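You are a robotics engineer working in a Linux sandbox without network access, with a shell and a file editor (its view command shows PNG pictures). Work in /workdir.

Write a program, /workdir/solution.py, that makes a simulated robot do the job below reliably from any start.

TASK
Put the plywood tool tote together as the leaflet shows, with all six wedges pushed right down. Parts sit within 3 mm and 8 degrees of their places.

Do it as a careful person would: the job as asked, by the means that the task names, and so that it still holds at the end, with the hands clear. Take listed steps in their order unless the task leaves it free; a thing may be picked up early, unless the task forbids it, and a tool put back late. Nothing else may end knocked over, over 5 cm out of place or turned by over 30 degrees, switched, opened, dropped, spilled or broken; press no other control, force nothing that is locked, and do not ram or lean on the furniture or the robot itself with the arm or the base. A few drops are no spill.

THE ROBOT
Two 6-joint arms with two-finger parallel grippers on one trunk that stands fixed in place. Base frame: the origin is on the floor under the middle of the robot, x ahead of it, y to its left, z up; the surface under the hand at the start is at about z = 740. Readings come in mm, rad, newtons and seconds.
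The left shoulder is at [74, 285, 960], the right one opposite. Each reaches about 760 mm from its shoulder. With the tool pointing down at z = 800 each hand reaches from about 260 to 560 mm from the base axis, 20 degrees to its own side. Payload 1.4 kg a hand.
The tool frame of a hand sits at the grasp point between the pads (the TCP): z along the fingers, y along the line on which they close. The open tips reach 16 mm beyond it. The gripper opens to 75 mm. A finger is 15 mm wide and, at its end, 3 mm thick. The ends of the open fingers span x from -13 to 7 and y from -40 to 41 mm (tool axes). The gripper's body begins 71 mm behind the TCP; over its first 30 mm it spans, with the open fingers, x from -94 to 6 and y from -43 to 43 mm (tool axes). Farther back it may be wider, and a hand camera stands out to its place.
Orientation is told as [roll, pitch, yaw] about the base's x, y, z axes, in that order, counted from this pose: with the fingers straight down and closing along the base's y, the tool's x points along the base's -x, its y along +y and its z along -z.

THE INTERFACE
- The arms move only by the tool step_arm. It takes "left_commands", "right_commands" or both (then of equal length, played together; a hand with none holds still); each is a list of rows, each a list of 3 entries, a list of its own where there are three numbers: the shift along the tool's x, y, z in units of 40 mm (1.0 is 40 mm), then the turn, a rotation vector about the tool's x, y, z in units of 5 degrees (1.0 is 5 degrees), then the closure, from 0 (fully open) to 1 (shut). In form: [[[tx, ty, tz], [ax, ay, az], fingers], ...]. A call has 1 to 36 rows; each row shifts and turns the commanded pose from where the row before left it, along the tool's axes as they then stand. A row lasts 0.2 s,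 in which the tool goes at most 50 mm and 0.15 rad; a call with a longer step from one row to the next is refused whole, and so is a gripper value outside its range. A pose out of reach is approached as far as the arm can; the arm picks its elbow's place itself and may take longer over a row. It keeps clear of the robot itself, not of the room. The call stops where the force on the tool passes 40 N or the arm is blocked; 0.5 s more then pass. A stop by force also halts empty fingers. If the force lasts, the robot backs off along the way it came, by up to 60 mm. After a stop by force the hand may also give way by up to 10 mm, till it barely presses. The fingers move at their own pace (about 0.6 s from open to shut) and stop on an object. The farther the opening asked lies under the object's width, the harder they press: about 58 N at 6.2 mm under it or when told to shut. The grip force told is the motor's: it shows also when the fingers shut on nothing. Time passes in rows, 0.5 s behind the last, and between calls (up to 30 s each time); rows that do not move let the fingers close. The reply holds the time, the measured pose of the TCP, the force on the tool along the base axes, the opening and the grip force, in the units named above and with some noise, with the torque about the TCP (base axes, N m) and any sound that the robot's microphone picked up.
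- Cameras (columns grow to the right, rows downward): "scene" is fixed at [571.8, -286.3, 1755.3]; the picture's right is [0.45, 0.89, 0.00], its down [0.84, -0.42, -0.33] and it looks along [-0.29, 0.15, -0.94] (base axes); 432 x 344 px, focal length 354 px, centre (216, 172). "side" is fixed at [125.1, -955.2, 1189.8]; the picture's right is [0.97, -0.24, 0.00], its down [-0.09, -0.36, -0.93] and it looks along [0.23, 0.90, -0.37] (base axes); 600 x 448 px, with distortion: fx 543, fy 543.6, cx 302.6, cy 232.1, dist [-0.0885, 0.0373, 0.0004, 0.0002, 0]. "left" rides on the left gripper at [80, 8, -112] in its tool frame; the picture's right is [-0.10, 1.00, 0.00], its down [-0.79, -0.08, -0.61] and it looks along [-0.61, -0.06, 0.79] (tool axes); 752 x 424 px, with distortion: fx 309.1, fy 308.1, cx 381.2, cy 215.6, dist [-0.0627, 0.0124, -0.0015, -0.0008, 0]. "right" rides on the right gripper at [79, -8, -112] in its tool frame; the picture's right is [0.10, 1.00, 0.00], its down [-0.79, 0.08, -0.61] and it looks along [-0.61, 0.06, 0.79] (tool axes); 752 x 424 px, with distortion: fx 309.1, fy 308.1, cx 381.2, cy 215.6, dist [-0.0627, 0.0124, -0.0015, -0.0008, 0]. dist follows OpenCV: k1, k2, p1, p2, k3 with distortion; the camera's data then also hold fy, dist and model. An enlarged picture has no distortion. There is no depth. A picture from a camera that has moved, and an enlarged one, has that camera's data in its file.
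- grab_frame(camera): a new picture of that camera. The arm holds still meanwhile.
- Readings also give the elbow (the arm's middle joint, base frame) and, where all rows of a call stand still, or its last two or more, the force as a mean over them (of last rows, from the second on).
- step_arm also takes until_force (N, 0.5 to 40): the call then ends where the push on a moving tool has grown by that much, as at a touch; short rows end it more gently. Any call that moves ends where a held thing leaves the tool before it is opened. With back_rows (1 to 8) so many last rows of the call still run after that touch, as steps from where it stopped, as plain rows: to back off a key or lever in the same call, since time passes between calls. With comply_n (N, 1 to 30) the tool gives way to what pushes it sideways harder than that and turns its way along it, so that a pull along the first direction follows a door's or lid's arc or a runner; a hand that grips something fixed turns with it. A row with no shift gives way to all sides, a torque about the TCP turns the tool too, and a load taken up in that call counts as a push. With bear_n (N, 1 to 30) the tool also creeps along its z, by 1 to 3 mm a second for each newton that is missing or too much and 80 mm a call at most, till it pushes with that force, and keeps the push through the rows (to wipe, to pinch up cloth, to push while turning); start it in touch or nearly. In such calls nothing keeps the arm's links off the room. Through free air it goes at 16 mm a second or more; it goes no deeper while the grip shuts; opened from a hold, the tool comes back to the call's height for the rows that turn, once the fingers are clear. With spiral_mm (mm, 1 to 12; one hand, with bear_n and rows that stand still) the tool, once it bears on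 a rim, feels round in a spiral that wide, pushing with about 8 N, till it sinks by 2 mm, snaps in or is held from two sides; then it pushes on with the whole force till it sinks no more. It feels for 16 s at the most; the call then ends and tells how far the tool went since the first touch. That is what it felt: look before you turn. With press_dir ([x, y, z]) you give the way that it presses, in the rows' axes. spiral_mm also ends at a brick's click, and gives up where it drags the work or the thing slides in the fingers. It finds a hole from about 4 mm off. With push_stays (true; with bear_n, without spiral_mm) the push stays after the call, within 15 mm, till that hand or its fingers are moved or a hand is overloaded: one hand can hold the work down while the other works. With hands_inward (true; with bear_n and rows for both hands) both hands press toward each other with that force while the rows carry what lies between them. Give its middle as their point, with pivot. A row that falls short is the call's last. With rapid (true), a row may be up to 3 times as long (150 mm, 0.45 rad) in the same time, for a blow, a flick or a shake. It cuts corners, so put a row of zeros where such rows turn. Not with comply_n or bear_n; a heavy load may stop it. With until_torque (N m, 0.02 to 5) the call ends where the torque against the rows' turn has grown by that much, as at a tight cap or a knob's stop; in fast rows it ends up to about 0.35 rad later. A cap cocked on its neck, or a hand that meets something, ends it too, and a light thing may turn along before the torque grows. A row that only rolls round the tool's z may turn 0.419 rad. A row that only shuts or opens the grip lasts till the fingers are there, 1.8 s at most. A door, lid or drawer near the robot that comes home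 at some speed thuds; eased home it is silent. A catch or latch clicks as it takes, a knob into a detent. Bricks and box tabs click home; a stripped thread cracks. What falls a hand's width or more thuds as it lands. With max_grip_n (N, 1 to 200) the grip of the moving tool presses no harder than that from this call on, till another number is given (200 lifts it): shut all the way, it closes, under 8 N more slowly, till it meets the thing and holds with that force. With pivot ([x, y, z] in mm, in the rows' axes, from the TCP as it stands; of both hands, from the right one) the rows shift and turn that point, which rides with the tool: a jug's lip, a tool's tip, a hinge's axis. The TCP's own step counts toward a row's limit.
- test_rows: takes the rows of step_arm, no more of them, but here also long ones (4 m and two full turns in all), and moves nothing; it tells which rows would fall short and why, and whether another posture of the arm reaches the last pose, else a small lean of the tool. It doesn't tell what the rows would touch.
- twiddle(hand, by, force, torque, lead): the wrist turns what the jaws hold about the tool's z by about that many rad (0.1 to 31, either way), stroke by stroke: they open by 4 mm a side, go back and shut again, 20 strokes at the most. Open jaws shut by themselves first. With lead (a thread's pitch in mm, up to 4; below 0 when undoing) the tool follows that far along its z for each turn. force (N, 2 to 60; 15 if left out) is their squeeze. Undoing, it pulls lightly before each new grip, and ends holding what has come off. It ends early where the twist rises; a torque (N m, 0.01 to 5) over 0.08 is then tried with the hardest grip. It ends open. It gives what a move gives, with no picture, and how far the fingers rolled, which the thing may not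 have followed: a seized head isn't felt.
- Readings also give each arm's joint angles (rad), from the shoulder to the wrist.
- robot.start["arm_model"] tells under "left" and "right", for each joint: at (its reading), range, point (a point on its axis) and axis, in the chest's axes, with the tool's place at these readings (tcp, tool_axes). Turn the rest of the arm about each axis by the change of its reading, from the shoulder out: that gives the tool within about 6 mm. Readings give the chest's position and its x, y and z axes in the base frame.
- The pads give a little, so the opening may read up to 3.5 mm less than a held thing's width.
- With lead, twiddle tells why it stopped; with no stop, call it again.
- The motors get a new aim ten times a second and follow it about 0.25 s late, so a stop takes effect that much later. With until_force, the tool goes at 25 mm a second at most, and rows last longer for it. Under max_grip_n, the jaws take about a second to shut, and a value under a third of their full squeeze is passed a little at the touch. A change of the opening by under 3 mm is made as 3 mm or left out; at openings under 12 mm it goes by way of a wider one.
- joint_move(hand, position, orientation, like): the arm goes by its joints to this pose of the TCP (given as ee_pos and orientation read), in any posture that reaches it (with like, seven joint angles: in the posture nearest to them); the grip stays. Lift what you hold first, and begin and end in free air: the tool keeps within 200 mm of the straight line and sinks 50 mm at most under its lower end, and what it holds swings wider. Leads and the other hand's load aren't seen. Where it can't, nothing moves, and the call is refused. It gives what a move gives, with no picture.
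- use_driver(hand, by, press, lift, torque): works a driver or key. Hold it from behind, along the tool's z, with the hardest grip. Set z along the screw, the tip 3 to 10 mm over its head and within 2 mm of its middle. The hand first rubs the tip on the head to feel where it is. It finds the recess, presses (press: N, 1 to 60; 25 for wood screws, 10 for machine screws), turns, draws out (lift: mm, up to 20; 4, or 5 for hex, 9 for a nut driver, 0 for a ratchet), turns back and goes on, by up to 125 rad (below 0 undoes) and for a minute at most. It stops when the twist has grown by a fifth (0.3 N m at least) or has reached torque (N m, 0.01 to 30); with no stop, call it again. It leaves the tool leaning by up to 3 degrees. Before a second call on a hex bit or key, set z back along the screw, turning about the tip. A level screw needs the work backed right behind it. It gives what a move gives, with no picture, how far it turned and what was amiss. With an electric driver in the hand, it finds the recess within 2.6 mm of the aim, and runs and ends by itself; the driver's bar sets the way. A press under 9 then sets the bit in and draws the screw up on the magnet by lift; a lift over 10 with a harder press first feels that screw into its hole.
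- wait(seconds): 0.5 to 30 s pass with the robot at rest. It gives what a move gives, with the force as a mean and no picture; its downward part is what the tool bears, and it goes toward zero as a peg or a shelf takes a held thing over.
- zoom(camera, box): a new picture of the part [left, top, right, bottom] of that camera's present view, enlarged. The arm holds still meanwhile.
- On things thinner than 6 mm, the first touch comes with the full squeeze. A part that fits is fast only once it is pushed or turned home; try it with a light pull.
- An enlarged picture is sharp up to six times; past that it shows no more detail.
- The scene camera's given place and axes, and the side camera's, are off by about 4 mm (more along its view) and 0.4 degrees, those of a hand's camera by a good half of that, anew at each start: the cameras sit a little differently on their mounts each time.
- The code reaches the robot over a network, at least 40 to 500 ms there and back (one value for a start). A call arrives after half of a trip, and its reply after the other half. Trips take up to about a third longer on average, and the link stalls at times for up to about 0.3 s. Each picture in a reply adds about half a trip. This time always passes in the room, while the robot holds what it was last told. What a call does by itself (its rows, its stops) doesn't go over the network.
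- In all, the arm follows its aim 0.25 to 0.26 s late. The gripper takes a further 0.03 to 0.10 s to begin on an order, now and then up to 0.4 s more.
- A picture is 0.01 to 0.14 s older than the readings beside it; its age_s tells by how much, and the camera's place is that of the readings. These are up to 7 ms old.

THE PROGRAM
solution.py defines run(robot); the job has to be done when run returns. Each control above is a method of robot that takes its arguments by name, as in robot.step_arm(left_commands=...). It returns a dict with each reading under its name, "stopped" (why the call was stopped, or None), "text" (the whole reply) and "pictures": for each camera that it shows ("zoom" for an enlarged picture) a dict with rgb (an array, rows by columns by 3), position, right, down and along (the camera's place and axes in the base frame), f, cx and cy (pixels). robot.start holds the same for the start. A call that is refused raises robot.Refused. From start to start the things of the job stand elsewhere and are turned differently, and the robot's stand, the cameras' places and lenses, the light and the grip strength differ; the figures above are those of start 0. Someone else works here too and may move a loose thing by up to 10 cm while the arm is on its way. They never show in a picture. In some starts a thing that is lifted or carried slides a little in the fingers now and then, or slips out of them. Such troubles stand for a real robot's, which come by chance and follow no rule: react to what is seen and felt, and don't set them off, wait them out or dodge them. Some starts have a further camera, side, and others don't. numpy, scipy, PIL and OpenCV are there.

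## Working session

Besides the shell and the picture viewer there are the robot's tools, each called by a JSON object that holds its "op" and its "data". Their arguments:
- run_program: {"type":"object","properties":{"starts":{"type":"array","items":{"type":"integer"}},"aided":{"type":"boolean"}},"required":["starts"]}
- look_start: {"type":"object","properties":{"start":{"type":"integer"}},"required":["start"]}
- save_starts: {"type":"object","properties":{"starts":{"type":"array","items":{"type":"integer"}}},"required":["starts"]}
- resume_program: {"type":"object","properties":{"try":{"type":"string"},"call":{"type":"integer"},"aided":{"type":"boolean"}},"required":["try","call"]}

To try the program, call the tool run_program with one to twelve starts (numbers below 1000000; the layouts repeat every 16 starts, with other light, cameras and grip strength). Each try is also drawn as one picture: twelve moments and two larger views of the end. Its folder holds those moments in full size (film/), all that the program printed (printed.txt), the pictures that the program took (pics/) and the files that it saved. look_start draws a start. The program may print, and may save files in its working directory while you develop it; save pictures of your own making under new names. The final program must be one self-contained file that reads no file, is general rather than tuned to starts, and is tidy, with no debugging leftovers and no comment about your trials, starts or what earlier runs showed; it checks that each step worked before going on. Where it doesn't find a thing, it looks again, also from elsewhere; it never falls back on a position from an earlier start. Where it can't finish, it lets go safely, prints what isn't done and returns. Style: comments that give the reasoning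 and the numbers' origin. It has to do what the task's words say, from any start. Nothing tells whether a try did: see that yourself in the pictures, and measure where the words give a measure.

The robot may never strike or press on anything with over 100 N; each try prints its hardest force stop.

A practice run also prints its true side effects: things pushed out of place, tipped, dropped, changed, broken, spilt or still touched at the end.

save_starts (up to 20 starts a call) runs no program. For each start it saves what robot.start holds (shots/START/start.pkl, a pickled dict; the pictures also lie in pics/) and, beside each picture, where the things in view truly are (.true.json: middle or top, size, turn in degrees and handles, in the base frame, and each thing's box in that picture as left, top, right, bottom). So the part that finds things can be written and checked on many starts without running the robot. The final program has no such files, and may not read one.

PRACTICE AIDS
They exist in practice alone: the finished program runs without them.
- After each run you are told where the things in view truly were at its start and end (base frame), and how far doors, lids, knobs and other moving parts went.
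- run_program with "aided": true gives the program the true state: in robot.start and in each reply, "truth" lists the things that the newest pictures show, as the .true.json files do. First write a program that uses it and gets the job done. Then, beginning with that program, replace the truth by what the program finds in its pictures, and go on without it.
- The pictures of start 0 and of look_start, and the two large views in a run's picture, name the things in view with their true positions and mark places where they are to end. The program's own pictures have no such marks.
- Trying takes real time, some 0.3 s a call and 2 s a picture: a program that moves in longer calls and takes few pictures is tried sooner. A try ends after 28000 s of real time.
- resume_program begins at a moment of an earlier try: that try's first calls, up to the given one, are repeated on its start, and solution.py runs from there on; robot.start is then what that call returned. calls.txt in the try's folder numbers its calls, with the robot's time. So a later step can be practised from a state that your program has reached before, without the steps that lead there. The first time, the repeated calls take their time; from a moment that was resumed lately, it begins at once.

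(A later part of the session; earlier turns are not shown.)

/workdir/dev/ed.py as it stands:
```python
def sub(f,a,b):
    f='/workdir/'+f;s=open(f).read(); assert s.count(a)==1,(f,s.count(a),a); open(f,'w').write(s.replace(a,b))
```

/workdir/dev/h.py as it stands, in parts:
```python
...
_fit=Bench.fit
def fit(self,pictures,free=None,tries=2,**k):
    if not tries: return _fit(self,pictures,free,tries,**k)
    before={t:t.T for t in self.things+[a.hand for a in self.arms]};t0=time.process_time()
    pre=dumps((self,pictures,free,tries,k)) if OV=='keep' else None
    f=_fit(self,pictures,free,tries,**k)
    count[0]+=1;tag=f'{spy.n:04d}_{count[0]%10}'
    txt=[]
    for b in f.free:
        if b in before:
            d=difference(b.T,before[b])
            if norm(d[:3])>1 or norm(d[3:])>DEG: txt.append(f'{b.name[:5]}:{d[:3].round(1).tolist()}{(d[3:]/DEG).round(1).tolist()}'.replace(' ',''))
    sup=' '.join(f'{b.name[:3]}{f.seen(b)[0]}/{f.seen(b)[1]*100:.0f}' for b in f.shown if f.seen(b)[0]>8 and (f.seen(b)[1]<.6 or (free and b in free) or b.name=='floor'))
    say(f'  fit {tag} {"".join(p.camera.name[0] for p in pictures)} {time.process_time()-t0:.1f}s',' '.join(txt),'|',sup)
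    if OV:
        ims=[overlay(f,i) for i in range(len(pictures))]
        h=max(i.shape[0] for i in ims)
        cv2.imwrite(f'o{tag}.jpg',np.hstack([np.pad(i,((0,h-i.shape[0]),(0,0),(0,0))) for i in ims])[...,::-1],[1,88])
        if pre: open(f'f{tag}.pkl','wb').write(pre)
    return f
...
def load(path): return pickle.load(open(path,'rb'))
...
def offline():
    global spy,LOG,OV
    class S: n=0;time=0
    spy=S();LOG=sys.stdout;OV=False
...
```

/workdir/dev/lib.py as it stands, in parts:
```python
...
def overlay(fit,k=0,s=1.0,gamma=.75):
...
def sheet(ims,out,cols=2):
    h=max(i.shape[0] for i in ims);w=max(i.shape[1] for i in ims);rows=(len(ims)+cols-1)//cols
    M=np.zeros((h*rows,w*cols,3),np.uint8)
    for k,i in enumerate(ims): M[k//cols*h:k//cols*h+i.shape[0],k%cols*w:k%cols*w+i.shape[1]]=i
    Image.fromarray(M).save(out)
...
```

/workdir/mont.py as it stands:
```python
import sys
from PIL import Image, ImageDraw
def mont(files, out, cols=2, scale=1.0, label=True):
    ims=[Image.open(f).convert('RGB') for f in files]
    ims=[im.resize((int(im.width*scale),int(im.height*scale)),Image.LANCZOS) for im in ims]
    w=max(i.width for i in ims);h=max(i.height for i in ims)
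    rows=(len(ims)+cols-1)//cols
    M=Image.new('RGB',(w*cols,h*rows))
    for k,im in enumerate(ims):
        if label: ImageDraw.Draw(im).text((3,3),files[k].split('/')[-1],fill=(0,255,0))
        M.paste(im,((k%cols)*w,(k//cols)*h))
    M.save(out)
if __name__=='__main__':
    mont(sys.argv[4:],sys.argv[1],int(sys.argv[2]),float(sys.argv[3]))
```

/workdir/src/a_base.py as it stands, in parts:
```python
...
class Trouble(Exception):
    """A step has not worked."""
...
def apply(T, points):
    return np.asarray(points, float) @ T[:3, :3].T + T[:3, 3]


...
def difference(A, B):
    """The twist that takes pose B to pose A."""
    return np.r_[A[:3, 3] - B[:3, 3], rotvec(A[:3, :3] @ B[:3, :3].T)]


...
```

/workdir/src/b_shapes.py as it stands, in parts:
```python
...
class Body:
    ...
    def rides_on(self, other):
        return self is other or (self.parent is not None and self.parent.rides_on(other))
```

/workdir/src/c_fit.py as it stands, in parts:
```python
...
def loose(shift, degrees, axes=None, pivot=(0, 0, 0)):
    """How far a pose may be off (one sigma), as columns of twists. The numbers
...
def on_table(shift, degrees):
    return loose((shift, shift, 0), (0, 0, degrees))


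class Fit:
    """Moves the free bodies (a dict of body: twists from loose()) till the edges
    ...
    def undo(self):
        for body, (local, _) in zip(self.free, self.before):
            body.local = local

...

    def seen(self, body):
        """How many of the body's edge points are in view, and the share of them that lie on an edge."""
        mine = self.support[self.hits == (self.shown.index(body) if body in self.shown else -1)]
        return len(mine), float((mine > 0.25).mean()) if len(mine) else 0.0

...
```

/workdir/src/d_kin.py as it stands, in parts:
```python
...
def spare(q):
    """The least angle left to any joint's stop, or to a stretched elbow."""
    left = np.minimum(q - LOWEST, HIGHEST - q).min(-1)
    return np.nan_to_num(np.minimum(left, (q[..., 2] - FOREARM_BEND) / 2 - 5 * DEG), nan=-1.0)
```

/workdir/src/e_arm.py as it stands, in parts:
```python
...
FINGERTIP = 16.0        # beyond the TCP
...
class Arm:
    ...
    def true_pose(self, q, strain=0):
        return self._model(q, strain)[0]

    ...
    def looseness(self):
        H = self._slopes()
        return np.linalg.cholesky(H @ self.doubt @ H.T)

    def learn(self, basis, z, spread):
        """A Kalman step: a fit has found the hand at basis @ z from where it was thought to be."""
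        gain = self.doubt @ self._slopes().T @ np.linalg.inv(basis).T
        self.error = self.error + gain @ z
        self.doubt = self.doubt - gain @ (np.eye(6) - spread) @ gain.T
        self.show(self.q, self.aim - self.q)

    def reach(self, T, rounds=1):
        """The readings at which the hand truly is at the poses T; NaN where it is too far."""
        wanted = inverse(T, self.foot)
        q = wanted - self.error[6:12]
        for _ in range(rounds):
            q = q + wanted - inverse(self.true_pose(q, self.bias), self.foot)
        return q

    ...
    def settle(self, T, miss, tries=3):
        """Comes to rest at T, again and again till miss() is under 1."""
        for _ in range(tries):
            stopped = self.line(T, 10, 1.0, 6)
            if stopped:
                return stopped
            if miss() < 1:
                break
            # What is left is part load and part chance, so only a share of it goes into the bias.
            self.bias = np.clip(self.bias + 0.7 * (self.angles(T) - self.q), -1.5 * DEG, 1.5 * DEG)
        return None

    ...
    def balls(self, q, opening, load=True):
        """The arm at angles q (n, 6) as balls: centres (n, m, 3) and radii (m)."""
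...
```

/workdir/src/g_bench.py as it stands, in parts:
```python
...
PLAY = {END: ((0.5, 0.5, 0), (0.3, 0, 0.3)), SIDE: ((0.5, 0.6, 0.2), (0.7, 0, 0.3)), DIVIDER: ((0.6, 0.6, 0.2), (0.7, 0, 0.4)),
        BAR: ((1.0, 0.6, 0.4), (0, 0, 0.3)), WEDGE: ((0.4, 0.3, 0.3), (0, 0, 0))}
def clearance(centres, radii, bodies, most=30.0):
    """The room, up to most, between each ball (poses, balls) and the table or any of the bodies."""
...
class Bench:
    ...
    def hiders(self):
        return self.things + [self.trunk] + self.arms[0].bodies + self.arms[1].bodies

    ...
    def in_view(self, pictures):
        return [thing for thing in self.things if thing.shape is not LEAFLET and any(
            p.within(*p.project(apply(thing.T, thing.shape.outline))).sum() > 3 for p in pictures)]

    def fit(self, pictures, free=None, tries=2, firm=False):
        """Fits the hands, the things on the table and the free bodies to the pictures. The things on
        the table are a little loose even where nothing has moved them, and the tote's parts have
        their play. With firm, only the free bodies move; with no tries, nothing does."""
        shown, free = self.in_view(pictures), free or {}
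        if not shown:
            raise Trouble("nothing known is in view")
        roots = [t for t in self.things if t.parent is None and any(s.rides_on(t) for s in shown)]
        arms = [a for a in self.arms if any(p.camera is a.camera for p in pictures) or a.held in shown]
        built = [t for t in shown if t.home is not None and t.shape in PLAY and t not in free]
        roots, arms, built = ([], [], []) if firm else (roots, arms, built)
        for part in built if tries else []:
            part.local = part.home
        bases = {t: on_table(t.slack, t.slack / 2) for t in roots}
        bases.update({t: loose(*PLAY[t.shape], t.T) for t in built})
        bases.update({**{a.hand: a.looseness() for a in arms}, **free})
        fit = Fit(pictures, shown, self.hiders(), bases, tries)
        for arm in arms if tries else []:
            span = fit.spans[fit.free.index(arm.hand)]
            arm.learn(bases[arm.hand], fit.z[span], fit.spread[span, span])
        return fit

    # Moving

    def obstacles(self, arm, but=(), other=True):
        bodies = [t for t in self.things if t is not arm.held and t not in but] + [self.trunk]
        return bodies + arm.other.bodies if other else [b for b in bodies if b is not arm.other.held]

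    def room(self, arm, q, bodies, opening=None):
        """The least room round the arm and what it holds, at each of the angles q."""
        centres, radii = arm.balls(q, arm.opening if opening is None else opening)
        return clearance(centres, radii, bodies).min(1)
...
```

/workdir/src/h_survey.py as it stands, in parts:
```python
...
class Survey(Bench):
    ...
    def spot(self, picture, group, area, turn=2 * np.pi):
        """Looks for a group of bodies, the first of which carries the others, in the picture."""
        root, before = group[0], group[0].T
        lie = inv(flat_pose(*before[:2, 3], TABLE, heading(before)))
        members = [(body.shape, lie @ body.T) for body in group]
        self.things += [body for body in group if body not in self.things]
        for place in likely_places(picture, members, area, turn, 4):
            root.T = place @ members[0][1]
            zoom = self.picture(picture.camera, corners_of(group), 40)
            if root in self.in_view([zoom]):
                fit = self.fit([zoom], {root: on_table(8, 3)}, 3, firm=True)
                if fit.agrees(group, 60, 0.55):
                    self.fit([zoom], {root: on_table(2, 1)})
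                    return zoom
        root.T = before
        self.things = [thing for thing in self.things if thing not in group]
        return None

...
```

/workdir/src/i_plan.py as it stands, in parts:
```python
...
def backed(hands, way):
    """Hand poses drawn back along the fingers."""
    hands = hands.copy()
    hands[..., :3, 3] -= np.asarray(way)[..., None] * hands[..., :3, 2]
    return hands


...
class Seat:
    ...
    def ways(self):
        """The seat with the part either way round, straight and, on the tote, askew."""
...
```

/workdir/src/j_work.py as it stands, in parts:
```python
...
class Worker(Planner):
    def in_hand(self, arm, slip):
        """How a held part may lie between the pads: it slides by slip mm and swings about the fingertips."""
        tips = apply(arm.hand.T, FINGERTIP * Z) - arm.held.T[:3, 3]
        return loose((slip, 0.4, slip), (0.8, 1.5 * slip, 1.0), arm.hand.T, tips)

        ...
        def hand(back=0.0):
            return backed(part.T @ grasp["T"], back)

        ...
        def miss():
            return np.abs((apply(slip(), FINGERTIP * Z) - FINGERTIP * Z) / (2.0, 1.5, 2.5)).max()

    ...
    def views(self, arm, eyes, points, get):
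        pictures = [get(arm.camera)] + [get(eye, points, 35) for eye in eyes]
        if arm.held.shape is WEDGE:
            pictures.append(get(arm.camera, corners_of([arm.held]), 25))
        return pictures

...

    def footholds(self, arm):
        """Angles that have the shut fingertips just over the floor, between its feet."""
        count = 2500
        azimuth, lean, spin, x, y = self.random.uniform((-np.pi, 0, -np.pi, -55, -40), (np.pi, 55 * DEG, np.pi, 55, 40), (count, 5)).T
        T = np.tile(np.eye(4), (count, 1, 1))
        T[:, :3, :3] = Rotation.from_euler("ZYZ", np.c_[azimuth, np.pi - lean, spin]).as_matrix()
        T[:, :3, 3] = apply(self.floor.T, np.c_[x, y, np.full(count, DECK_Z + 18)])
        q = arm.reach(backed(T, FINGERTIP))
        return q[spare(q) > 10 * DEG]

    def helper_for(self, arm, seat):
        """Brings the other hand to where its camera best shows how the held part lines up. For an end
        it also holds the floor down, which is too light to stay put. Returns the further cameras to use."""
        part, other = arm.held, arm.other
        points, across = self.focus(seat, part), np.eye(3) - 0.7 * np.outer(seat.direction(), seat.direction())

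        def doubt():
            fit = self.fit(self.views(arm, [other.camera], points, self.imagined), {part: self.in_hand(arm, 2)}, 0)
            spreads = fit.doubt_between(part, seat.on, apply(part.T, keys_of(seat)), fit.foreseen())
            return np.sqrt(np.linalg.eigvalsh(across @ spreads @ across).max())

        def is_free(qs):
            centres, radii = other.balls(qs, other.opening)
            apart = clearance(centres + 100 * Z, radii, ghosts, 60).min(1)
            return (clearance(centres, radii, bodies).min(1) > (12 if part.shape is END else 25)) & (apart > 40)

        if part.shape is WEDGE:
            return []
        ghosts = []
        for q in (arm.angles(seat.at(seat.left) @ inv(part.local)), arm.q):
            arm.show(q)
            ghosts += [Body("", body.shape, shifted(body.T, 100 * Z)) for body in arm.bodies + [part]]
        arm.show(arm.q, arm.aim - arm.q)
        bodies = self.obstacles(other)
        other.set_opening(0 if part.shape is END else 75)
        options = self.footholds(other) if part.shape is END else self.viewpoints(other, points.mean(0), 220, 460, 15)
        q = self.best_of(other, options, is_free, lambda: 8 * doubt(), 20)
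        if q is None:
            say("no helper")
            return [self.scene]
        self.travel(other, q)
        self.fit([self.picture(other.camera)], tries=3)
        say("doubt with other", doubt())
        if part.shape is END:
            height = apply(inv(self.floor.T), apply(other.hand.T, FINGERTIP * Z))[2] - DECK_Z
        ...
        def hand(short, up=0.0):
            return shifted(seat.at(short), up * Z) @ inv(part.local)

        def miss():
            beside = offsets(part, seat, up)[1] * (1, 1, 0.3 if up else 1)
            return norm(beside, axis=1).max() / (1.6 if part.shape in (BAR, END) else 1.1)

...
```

```bash
cd /workdir/dev; python3 - <<'E'
from ed import sub
s=open('/workdir/src/g_bench.py').read()
a=s.index("    def fit(self, pictures");b=s.index("    # Moving\n")
s=s[:a]+'''    def freedoms(self, pictures, shown, free):
        """Besides the free bodies, the hands are loose, the tote's parts have their play, and
        the things on the table are a little loose even where nothing has moved them."""
        bases = {t: on_table(t.slack, t.slack / 2) for t in self.things if t.parent is None and any(s.rides_on(t) for s in shown)}
        bases.update({t: loose(*PLAY[t.shape], t.T) for t in shown if t.home is not None})
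        bases.update({a.hand: a.looseness() for a in self.arms if a.held in shown or any(p.camera is a.camera for p in pictures)})
        return {**bases, **free}

    def fit(self, pictures, free=None, tries=2):
        """Puts the hands, the free bodies and all else in view where the pictures show them."""
        shown, free = self.in_view(pictures), free or {}
        if not shown:
            raise Trouble("nothing known is in view")
        for part in shown:
            if part.home is not None and part not in free:
                part.local = part.home
        bases = self.freedoms(pictures, shown, free)
        fit = Fit(pictures, shown, self.hiders(), bases, tries)
        pushed = {root: self.pushed_to(fit, root) for root in bases if root in self.things and root.parent is None}
        if any(T is not None for T in pushed.values()):
            fit.undo()
            for root, T in pushed.items():
                root.T = root.T if T is None else T
            fit = Fit(pictures, shown, self.hiders(), bases, tries)
        for arm in self.arms:
            if arm.hand in bases:
                span = fit.spans[fit.free.index(arm.hand)]
                arm.learn(bases[arm.hand], fit.z[span], fit.spread[span, span])
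        return fit

    def pushed_to(self, fit, root):
        """Where a thing is, if the fit found few of its edges and clearly more are found up to 30 mm away."""
        group = [thing for thing in fit.shown if thing.rides_on(root)]
        count, share = fit.seen(*group)
        if count < 25 or share > 0.7:
            return None
        wider = Fit(fit.pictures, group, self.hiders(), {root: on_table(11, 25 if root.shape is WEDGE else 4)}, 4)
        T = root.T
        wider.undo()
        return T if wider.agrees(group, 25, max(share + 0.15, 0.62)) else None

'''+s[b:]
open('/workdir/src/g_bench.py','w').write(s)
s=open('/workdir/src/c_fit.py').read()
a=s.index("    def seen(self, body)")
s=s[:a]+'''    def seen(self, *bodies):
        """How many of the bodies' edge points are in view, and the share of them that lie on an edge."""
        theirs = self.support[np.isin(self.hits, [k for k, body in enumerate(self.shown) if body in bodies])]
        return len(theirs), float((theirs > 0.25).mean()) if len(theirs) else 0.0

    def agrees(self, bodies, least, share):
        count, found = self.seen(*bodies)
        return count >= least and found >= share


'''
open('/workdir/src/c_fit.py','w').write(s)
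sub('src/h_survey.py','''            if root in self.in_view([zoom]):
                fit = self.fit([zoom], {root: on_table(8, 3)}, 3, firm=True)
                if fit.agrees(group, 60, 0.55):
                    self.fit([zoom], {root: on_table(2, 1)})
                    return zoom''','''            if Fit([zoom], group, self.hiders(), {root: on_table(8, 3)}).agrees(group, 60, 0.55):
                self.fit([zoom], {root: on_table(2, 1)})
                return zoom''')
sub('src/j_work.py','''            fit = self.fit(self.views(arm, [other.camera], points, self.imagined), {part: self.in_hand(arm, 2)}, 0)
''','''            pictures = self.views(arm, [other.camera], points, self.imagined)
            shown = self.in_view(pictures)
            fit = Fit(pictures, shown, self.hiders(), self.freedoms(pictures, shown, {part: self.in_hand(arm, 2)}), 0)
''')
s=open('/workdir/src/j_work.py').read()
a=s.index("    def footholds(");b=s.index("    def helper_for(")
s=s[:a]+'''    def footholds(self, arm, margin):
        """Angles that have the shut fingertips 18 mm over the floor, between its feet. Room between
        the ends is scarce, so the poses with the best margin(angles) are varied over a few rounds."""
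        low, high = np.array([(-np.pi, 0, -np.pi, -60, -48), (np.pi, 60 * DEG, np.pi, 60, 48)])
        numbers = self.random.uniform(low, high, (1500, 5))
        for _ in range(4):
            azimuth, lean, spin, x, y = numbers.T
            T = np.tile(np.eye(4), (len(x), 1, 1))
            T[:, :3, :3] = Rotation.from_euler("ZYZ", np.c_[azimuth, np.pi - lean, spin]).as_matrix()
            T[:, :3, 3] = apply(self.floor.T, np.c_[x, y, np.full(len(x), DECK_Z + 18)])
            q = arm.reach(backed(T, FINGERTIP))
            able = spare(q) > 10 * DEG
            if not able.any():
                return q[able]
            q, margins = q[able], margin(q[able])
            best = numbers[able][np.argsort(-np.minimum(margins, 4))[:40]]
            numbers = np.clip(np.repeat(best, 8, 0) + self.random.normal(0, 0.04 * (high - low), (8 * len(best), 5)), low - (9, 0, 9, 0, 0), high + (9, 0, 9, 0, 0))
        return q

'''+s[b:]
open('/workdir/src/j_work.py','w').write(s)
sub('src/j_work.py','''        def is_free(qs):
            centres, radii = other.balls(qs, other.opening)
            apart = clearance(centres + 100 * Z, radii, ghosts, 60).min(1)
            return (clearance(centres, radii, bodies).min(1) > (12 if part.shape is END else 25)) & (apart > 40)
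''','''        def margin(qs):
            centres, radii = other.balls(qs, other.opening)
            apart = clearance(centres + 100 * Z, radii, ghosts, 50).min(1)
            return np.minimum(clearance(centres, radii, bodies).min(1) - (11 if part.shape is END else 25), (apart - 30) / 2)
''')
sub('src/j_work.py','''self.footholds(other) if''','''self.footholds(other, margin) if''')
sub('src/j_work.py','''options, is_free, lambda''','''options, lambda qs: margin(qs) > 0, lambda''')
sub('src/e_arm.py','''            if miss() < 1:
                break
''','''            if miss() < 1:
                break
            if norm(self.hand.T[:3, 3] - T[:3, 3]) > 12:        # twice what friction and load explain
                return "the hand has met something"
''')
sub('dev/h.py','''    if not tries: return _fit(self,pictures,free,tries,**k)
''','')
E
grep -n "firm" /workdir/src/*.py; cat > t13.py <<'E'
from h import *
offline()
b,pics,free,tries,k=load(sorted(glob.glob('../runs/018_start2/f0091*'))[0])
b.fit(pics,free,tries)
b,pics,free,tries,k=load(sorted(glob.glob('../runs/018_start2/f0101*'))[0])
b.fit(pics,free,tries)
b,pics,free,tries,k=load(sorted(glob.glob('../runs/018_start2/f0078*'))[0])
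arm=b.arms[1];other=arm.other;seat=b.steps[0][1];part=arm.held
class Stop(Exception): pass
def tr(a,q):
    T=inv(b.floor.T)@other.true_pose(q);print(apply(T,16*Z).round(),T[:3,2].round(2),T[:3,0].round(2),(spare(q)/DEG).round());raise Stop
b.travel=tr;other.set_opening=lambda o:setattr(other,'opening',o)
way=[w for w in seat.ways() if w.at()[:3,0]@part.T[:3,0]>0][0]
for i in range(5):
    t0=time.time()
    try: b.helper_for(arm,way)
    except Stop: pass
    print(round(time.time()-t0,1))
E
python3 t13.py
```

```text
[   0    0.0]   fit 0000_1 rs 1.6s floor:[-1.8,21.0,0.0][0.0,0.0,1.1] end:[-3.5,21.2,0.0][0.2,-0.0,1.2] | flo221/73 end61/44 end76/58
[   0    0.0]   fit 0000_2 ll 0.6s wedge:[0.1,-1.6,0.0][0.0,0.0,0.5] left:[-0.4,1.2,-1.5][0.2,0.0,0.0] wedge:[0.5,-1.3,0.0][0.4,-0.3,0.3] | flo136/54 bar87/43 end96/4 wed64/100
[-22.   2.  53.] [-0.52 -0.17 -0.83] [ 0.04  0.97 -0.23] 23.0
2.0
[27. 31. 54.] [-0.46 -0.63 -0.63] [ 0.38  0.51 -0.78] 49.0
2.0
[14. -9. 52.] [-0.37 -0.22 -0.91] [ 0.24  0.92 -0.32] 22.0
2.3
[-4. 37. 53.] [-0.48 -0.06 -0.87] [ 0.15  0.98 -0.15] 24.0
2.0
[-14.   7.  53.] [-0.48 -0.15 -0.86] [ 0.21  0.94 -0.28] 22.0
2.1
```

```bash
cd /workdir; sed -n '1,3p;63,66p' runs/018_start2/calls.txt; cat > dev/cfg.py <<'E'
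OV='keep'
PARTS=3
VERBOSE=True
RESUME='/workdir/runs/018_start2/ck_64.pkl'
E
cat > lg <<'E'
#!/bin/bash
# lg run [from-call] : short log
f=$(ls -d /workdir/runs/$1* | head -1)/log.txt
grep -v " fit " $f | grep -v " ran " | awk -v a=${2:-0} -F'[][ ]+' '($2+0>=a || $0 !~ /^\[/)' | cut -c1-${W:-150} | sed 's/  */ /g'
E
chmod +x lg
```

```text
1 4.0 s step_arm
2 8.2 s step_arm
3 8.6 s grab_frame
63 102.7 s step_arm
64 104.3 s step_arm
65 107.9 s step_arm
66 108.3 s grab_frame
```

{"op": "resume_program", "data": {"try": "018_start2", "call": 64}}

```text
start 2: the program ran to its end; ended at 252 s after 86 calls; force stops 0; side effects: tote wedge1 is still touched; picture: runs/019_start2/film.png
truly, at the start (base frame, mm): tote floor middle [516.0, 42.0, 758.0], turned -99.0 degrees; handle bar middle [644.0, 66.0, 767.0], turned -91.0 degrees; tote end middle [517.0, 422.0, 824.0], turned 1.0 degrees; tote side middle [518.0, 367.0, 776.0], turned 1.0 degrees; tote divider middle [520.0, 312.0, 776.0], turned 1.0 degrees; tote end middle [514.0, -370.0, 824.0], turned -1.0 degrees; tote side middle [515.0, -315.0, 776.0], turned -1.0 degrees; tote divider middle [515.0, -260.0, 776.0], turned -1.0 degrees; wedge middle [370.0, 145.0, 770.0], turned -90.0 degrees; wedge middle [336.0, 127.0, 763.0], turned 123.0 degrees; wedge middle [370.0, 53.0, 770.0], turned -90.0 degrees; wedge middle [370.0, 7.0, 770.0], turned -90.0 degrees; wedge middle [404.0, -19.0, 763.0], turned -177.0 degrees; wedge middle [403.0, -108.0, 763.0], turned -58.0 degrees; wedge block middle [370.0, 30.0, 754.0], turned -90.0 degrees; left panel holder middle [518.0, 367.0, 752.0], turned -89.0 degrees
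truly, at the end (base frame, mm): tote floor middle [514.0, 43.0, 758.0], turned -98.0 degrees; handle bar middle [644.0, 66.0, 767.0], turned -91.0 degrees; tote end middle [530.0, 147.0, 815.0], turned -8.0 degrees; tote side middle [518.0, 367.0, 776.0], turned 1.0 degrees; tote divider middle [520.0, 312.0, 776.0], turned 1.0 degrees; tote end middle [499.0, -61.0, 815.0], turned -9.0 degrees; tote side middle [515.0, -317.0, 776.0], turned 0.0 degrees; tote divider middle [515.0, -262.0, 776.0], turned 0.0 degrees; wedge middle [501.0, 163.0, 778.0], turned -98.0 degrees; wedge middle [335.0, 129.0, 792.0], turned 123.0 degrees; wedge middle [369.0, 53.0, 770.0], turned -90.0 degrees; wedge middle [369.0, 7.0, 770.0], turned -90.0 degrees; wedge middle [404.0, -19.0, 763.0], turned -177.0 degrees; wedge middle [361.0, -131.0, 748.0], turned -62.0 degrees; wedge block middle [369.0, 30.0, 754.0], turned -90.0 degrees; left panel holder middle [518.0, 367.0, 752.0], turned -89.0 degrees
lib.Trouble: the left hand can't reach [560. 161. 849.]
```

```bash
cd /workdir; ./lg 019 | head -40; grep -A8 "=== tenon" runs/019_start2/log.txt | head -3 | cut -c1-100; sed -n '/=== tenon/,/CHECK/p' runs/019_start2/log.txt | sed -n '14,42p' | cut -c1-170
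```

```text
[ 64 104.3] CHECKPOINT 64
[ 64 104.3] ===== end [-104.5 0. 0. ] part [ 516. -367. 749.] right 1.7 left 0 ask 0.0 lean 40 w 9.0
[ 70 115.1] take miss 0.37 [-0.26 -0.21 -0.93 0.19 -0.11 -0.02]
[ 71 117.0] gap 8.7
[ 78 136.3] doubt with other 0.22779053204678226
[ 82 140.9] at [54.5 54.1] [[-0.0, -6.0, -9.5], [-0.0, -6.0, -11.0]] [ 1.5 -1.3 -0.4] bias [0. 0. 0. 0. 0. 0.]
[ 87 150.5] at [43.8 43.7] [[-0.0, 0.5, -3.0], [-0.0, 0.5, -2.6]] [-0.4 0.2 -0.1] bias [-0.07 -0.11 -0.42 -0.77 -0.24 0.09]
[ 92 158.8] at [-1.5 1. ] [[-0.0, -0.8, -0.4], [-0.0, -0.7, -0.6]] [ 0.3 -3.8 2.4] bias [-0.07 -0.11 -0.42 -0.77 -0.24 0.09]
[ 95 163.6] at [-4.1 -4.5] [[-0.0, -1.2, -0.2], [-0.0, -1.2, -0.5]] [ 0.3 -0.9 -0.4] bias [-0.07 -0.11 -0.42 -0.77 -0.24 0.09]
[ 98 166.7] at [-4.1 -4.5] [[-0.0, -1.0, -0.2], [-0.0, -1.0, -0.5]] [ 0.2 -0.9 -0.4] bias [-0.07 -0.11 -0.42 -0.77 -0.24 0.09]
[ 102 172.5] left at [-2.3 -1.3] [[-0.0, -0.0, 0.6], [-0.0, -0.0, -0.0]] [ 0.6 -1. 0.9]
[ 104 177.3] CHECKPOINT 104
[ 104 177.3] ===== tenon wedge [116. 30. 36.] part [372. 146. 768.] left 2.6 left 0 ask 0.0 lean 30 w 16.0
[ 113 195.0] take miss 0.46 [ 0.91 -0.27 -0.37 0. -0.01 -0.04]
[ 114 197.5] gap 14.9
[ 120 205.5] at [45.9] [[0.5, 2.5, 0.0]] [-0.3 1. 0.7] bias [-0. -0.01 -0.01 -0.01 0. -0. ]
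[ 123 209.7] at [28.] [[0.0, 0.2, 0.0]] [0.1 0.2 0.3] bias [-0. -0.01 -0.01 -0.01 0. -0. ]
[ 126 214.0] at [1.6] [[0.1, 1.5, 0.0]] [-0.1 -0.6 -0.3] bias [-0. -0.01 -0.01 -0.01 0. -0. ]
[ 129 217.3] at [-0.6] [[0.1, 1.7, 0.0]] [-0.2 -0.5 0. ] bias [-0. -0.01 -0.01 -0.01 0. -0. ]
[ 132 220.0] at [-0.3] [[0.2, 1.7, 0.0]] [-0.2 -0.5 0. ] bias [-0. -0.01 -0.01 -0.01 0. -0. ]
[ 136 224.7] left at [-0.3] [[-0.5, 0.4, 0.0]] [-0.9 -0.2 0. ]
[ 136 224.7] CHECKPOINT 136
[ 136 224.7] ===== tenon wedge [116. -30. 36.] part [337. 129. 761.] left 3.3 left 0 ask 0.8 lean 6 w 16.0
[ 146 246.3] take miss 0.81 [-1.51 0.07 0.18 0.04 -0.41 0.19]
[ 147 248.9] gap 14.9
[ 150 251.2] Traceback (most recent call last):
 File "/workdir/dev/h.py", line 79, in guarded
 try: f()
 ~^^
 File "/workdir/dev/drive.py", line 17, in main
 job.one_part(job.next_seats());n+=1
 ~~~~~~~~~~~~^^^^^^^^^^^^^^^^^^
 File "/workdir/src/k_job.py", line 26, in one_part
 eyes = self.insert(arm, way)
 File "/workdir/src/j_work.py", line 178, in insert
 self.travel(arm, arm.angles(hand(seat.depth + 20, 2 * up)))
 ~~~~~~~~~~^^^^^^^^^^^^^^^^^^^^^^^^^^^^^^^
 File "/workdir/src/e_arm.py", line 198, in angles
 raise Trouble(f"the {self.side} hand can't reach {T[:3, 3].round()}")
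lib.Trouble: the left hand can't reach [560. 161. 849.]
[ 104  177.3] ===== tenon wedge [116.  30.  36.] part [372. 146. 768.] left 2.6 left 0 ask 0.0 lean 
[ 105  187.3]       ran 19 lag [ 0.39 -0.68  0.34 -0.33 -0.72 -0.37] F [2.5, 0.7, -0.7]
[ 107  187.3]   fit 0107_8 ll 0.2s rest:[1.8,-0.3,0.0][0.0,0.0,-0.8] holde:[0.4,-1.1,0.0][0.0,0.0,0.
[ 118  205.5]       ran 15 lag [-0.34  0.18  0.19 -0.02  0.82  0.53] F [-1.7, 0.2, 0.2]
[ 120  205.5]   fit 0120_3 ll 0.2s floor:[0.9,0.8,0.0][0.0,0.0,0.3] rest:[1.6,1.1,0.0][0.0,0.0,0.6] | flo130/89 wed28/64
[ 120  205.5]   fit 0120_4 ll 0.1s holde:[0.6,1.9,0.0][0.0,0.0,-0.8] | flo130/89 wed28/64
[ 120  205.5]    at [45.9] [[0.5, 2.5, 0.0]] [-0.3  1.   0.7] bias [-0.   -0.01 -0.01 -0.01  0.   -0.  ]
[ 121  209.7]       ran 9 lag [ 0.04 -0.08  0.29 -0.23  0.14  0.04] F [0.5, 0.3, 0.6]
[ 123  209.7]   fit 0123_5 ll 0.2s  | flo121/94 wed28/68
[ 123  209.7]   fit 0123_6 ll 0.1s  | flo121/93 wed28/68
[ 123  209.7]    at [28.] [[0.0, 0.2, 0.0]] [0.1 0.2 0.3] bias [-0.   -0.01 -0.01 -0.01  0.   -0.  ]
[ 124  214.0]       ran 10 lag [-0.04  0.4  -0.29  0.74  0.7   0.33] F [1.0, 0.5, 0.9]
[ 126  214.0]   fit 0126_7 ll 0.2s floor:[0.0,1.2,0.0][0.0,0.0,0.5] rest:[0.6,1.1,0.0][0.0,0.0,0.1] end:[-0.4,1.3,0.0][0.1,-0.0,0.5] | flo118/93 wed28/68
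[ 126  214.0]   fit 0126_8 ll 0.1s  | flo114/93 wed28/79
[ 126  214.0]    at [1.6] [[0.1, 1.5, 0.0]] [-0.1 -0.6 -0.3] bias [-0.   -0.01 -0.01 -0.01  0.   -0.  ]
[ 127  217.3]       ran 5 lag [ 0.14  2.29  1.21 -0.03  5.03  0.34] F [-0.7, -1.6, 6.3]
[ 129  217.3]   fit 0129_9 ll 0.2s  | flo112/95 wed28/79
[ 129  217.3]   fit 0129_0 ll 0.1s  | flo112/95 wed28/79
[ 129  217.3]    at [-0.6] [[0.1, 1.7, 0.0]] [-0.2 -0.5  0. ] bias [-0.   -0.01 -0.01 -0.01  0.   -0.  ]
[ 130  220.0]       ran 2 lag [-0.02  0.22  0.04 -0.1   0.6   0.  ] F [0.1, -1.1, 0.1]
[ 132  220.0]   fit 0132_1 ll 0.2s  | flo112/96 wed28/79
[ 132  220.0]   fit 0132_2 ll 0.1s  | flo112/96 wed28/79
[ 132  220.0]    at [-0.3] [[0.2, 1.7, 0.0]] [-0.2 -0.5  0. ] bias [-0.   -0.01 -0.01 -0.01  0.   -0.  ]
[ 133  222.8]       ran 1 lag [-0.02  0.24  0.03 -0.09  0.49  0.01] F [-0.2, -0.2, 0.3]
[ 134  224.7]       ran 5 lag [ 0.27 -0.99 -0.17  0.44  0.11  0.54] F [0.5, -0.6, 0.0]
[ 136  224.7]   fit 0136_3 ll 0.2s wedge:[-1.6,0.7,-0.0][-0.4,-0.6,-0.1] | flo137/96 wed36/100
[ 136  224.7]    left at [-0.3] [[-0.5, 0.4, 0.0]] [-0.9 -0.2  0. ]
[ 136  224.7] CHECKPOINT 136
[ 136  224.7] ===== tenon wedge [116. -30.  36.] part [337. 129. 761.] left 3.3 left 0 ask 0.8 lean 6 w 16.0
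[ 137  233.1]       ran 13 lag [-1.17 -0.57  0.59  0.5   0.65 -1.2 ] F [0.9, -0.3, 0.6]
[ 138  238.9]       ran 24 lag [-0.38 -0.65  0.28 -0.25  0.44  0.41] F [0.8, -0.5, 0.5]
[ 140  238.9]   fit 0140_4 ll 0.3s rest:[-1.5,0.5,0.0][0.0,0.0,-0.7] wedge:[1.8,-0.2,0.0][0.0,0.0,0.1] left:[-0.9,-0.6,-0.8][-0.1,0.2,-0.0] end:[0.5,-1.9,0.3][-1.1,-0.5,-
```

```bash
cd /workdir; ls runs/019_start2/o0095* runs/019_start2/o0123* runs/019_start2/o0136*; python3 mont.py tmp/m1.png 1 1.2 $(ls runs/019_start2/o0095*|tail -1) $(ls runs/019_start2/o0123*|tail -1) $(ls runs/019_start2/o0129*|tail -1)
```

```text
runs/019_start2/o0095_3.jpg
runs/019_start2/o0095_4.jpg
runs/019_start2/o0123_5.jpg
runs/019_start2/o0123_6.jpg
runs/019_start2/o0136_3.jpg
```

View /workdir/tmp/m1.png

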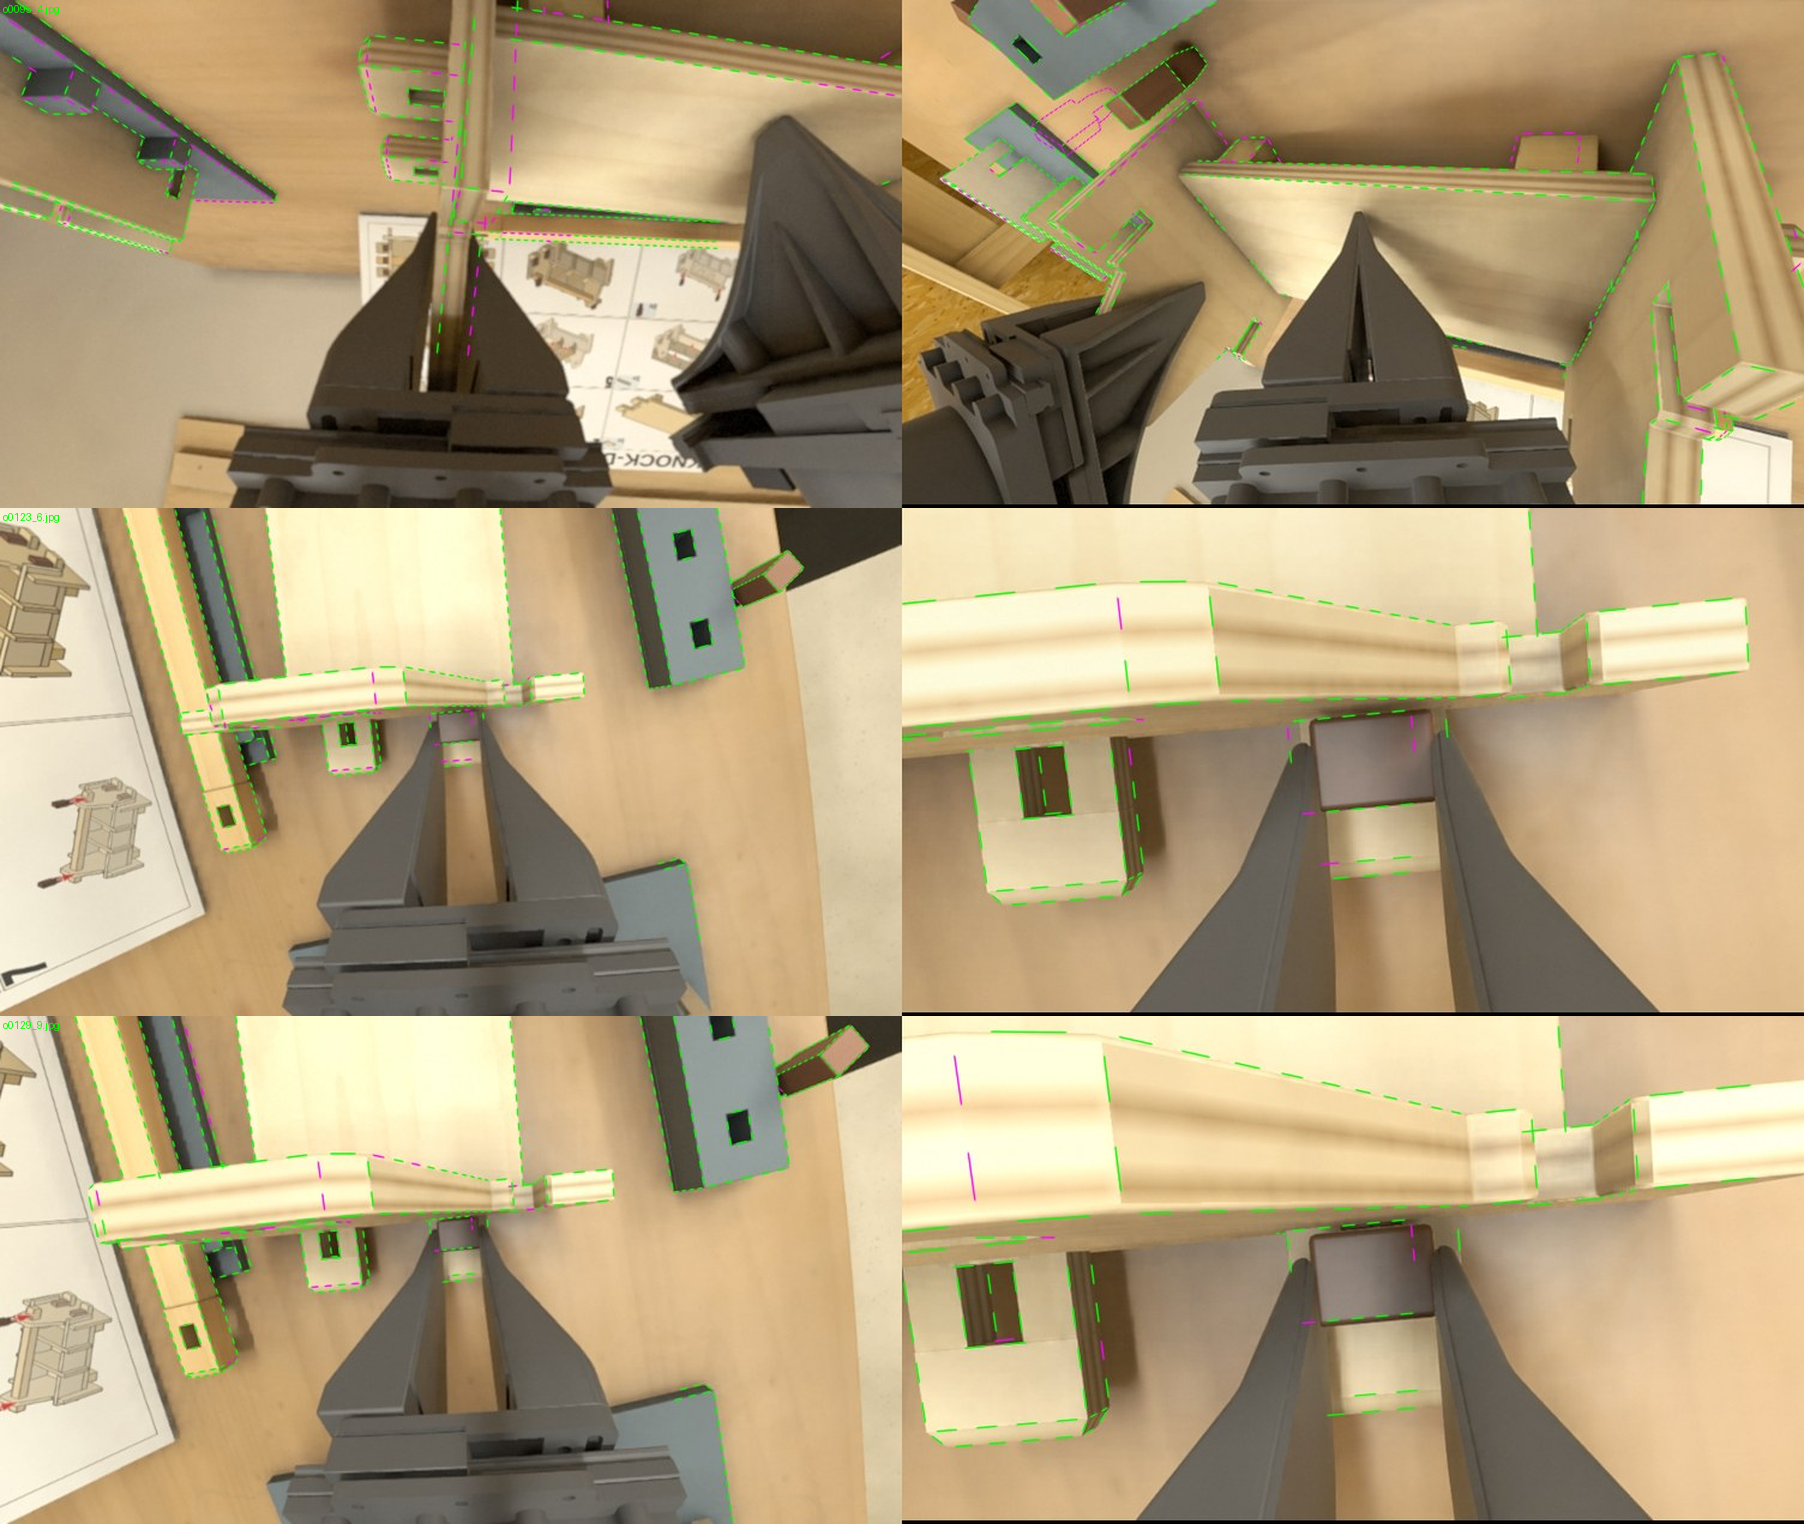

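```bash
cd /workdir/dev; cat > t13.py <<'E'
from h import *
offline()
ims=[]
for name,ai in (('019_start2/f0117',0),('019_start2/f0123',0),('019_start2/f0107',0),('019_start2/f0073',1),('019_start2/f0095',1)):
    b,pics,free,tries,k=load(sorted(glob.glob(f'../runs/{name}*'))[0])
    arm=b.arms[ai];ps=[p for p in pics if p.camera is arm.camera]
    if arm.held: print('held',difference(arm.held.local,np.eye(4))[:3],arm.held.local[1,:3])
    f=Fit(ps,arm.fingers,arm.fingers+([arm.held] if arm.held else []),{arm.camera:loose(1e-3,1e-3)},1)
    ims.append(overlay(f,len(ps)-1,gamma=.5))
    T0=arm.camera.local
    f=Fit(ps,arm.fingers,arm.fingers+([arm.held] if arm.held else []),{arm.camera:loose(2.3,.23)},3)
    print(name,arm.gap,T0[:3,3],difference(arm.camera.local,T0)/SHIFT_TURN,f.seen(*arm.fingers))
    ims.append(overlay(f,len(ps)-1,gamma=.5))
sheet([ims[k] for k in (2,3,4,5,6,7)],'../tmp/m1.png',2)
E
python3 t13.py
```

```text
held [-7.18  0.   31.23] [0. 1. 0.]
019_start2/f0117 14.9 [  79.64    8.93 -111.65] [ 0. -0.  0. -0. -0. -0.] (0, 0.0)
held [-7.   -0.21 30.84] [ 0.01  1.   -0.  ]
019_start2/f0123 14.9 [  79.64    8.93 -111.65] [ 0. -0.  0. -0.  0. -0.] (0, 0.0)
019_start2/f0107 31.9 [  79.64    8.93 -111.65] [ 0. -0.  0. -0.  0.  0.] (0, 0.0)
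held [45.4   0.   70.46] [ 0. -1.  0.]
019_start2/f0073 8.7 [  79.84   -7.82 -112.06] [0. 0. 0. 0. 0. 0.] (0, 0.0)
held [45.34  1.06 70.08] [ 0.01 -1.   -0.02]
019_start2/f0095 8.7 [  79.84   -7.82 -112.06] [ 0.  0.  0. -0. -0. -0.] (0, 0.0)
```

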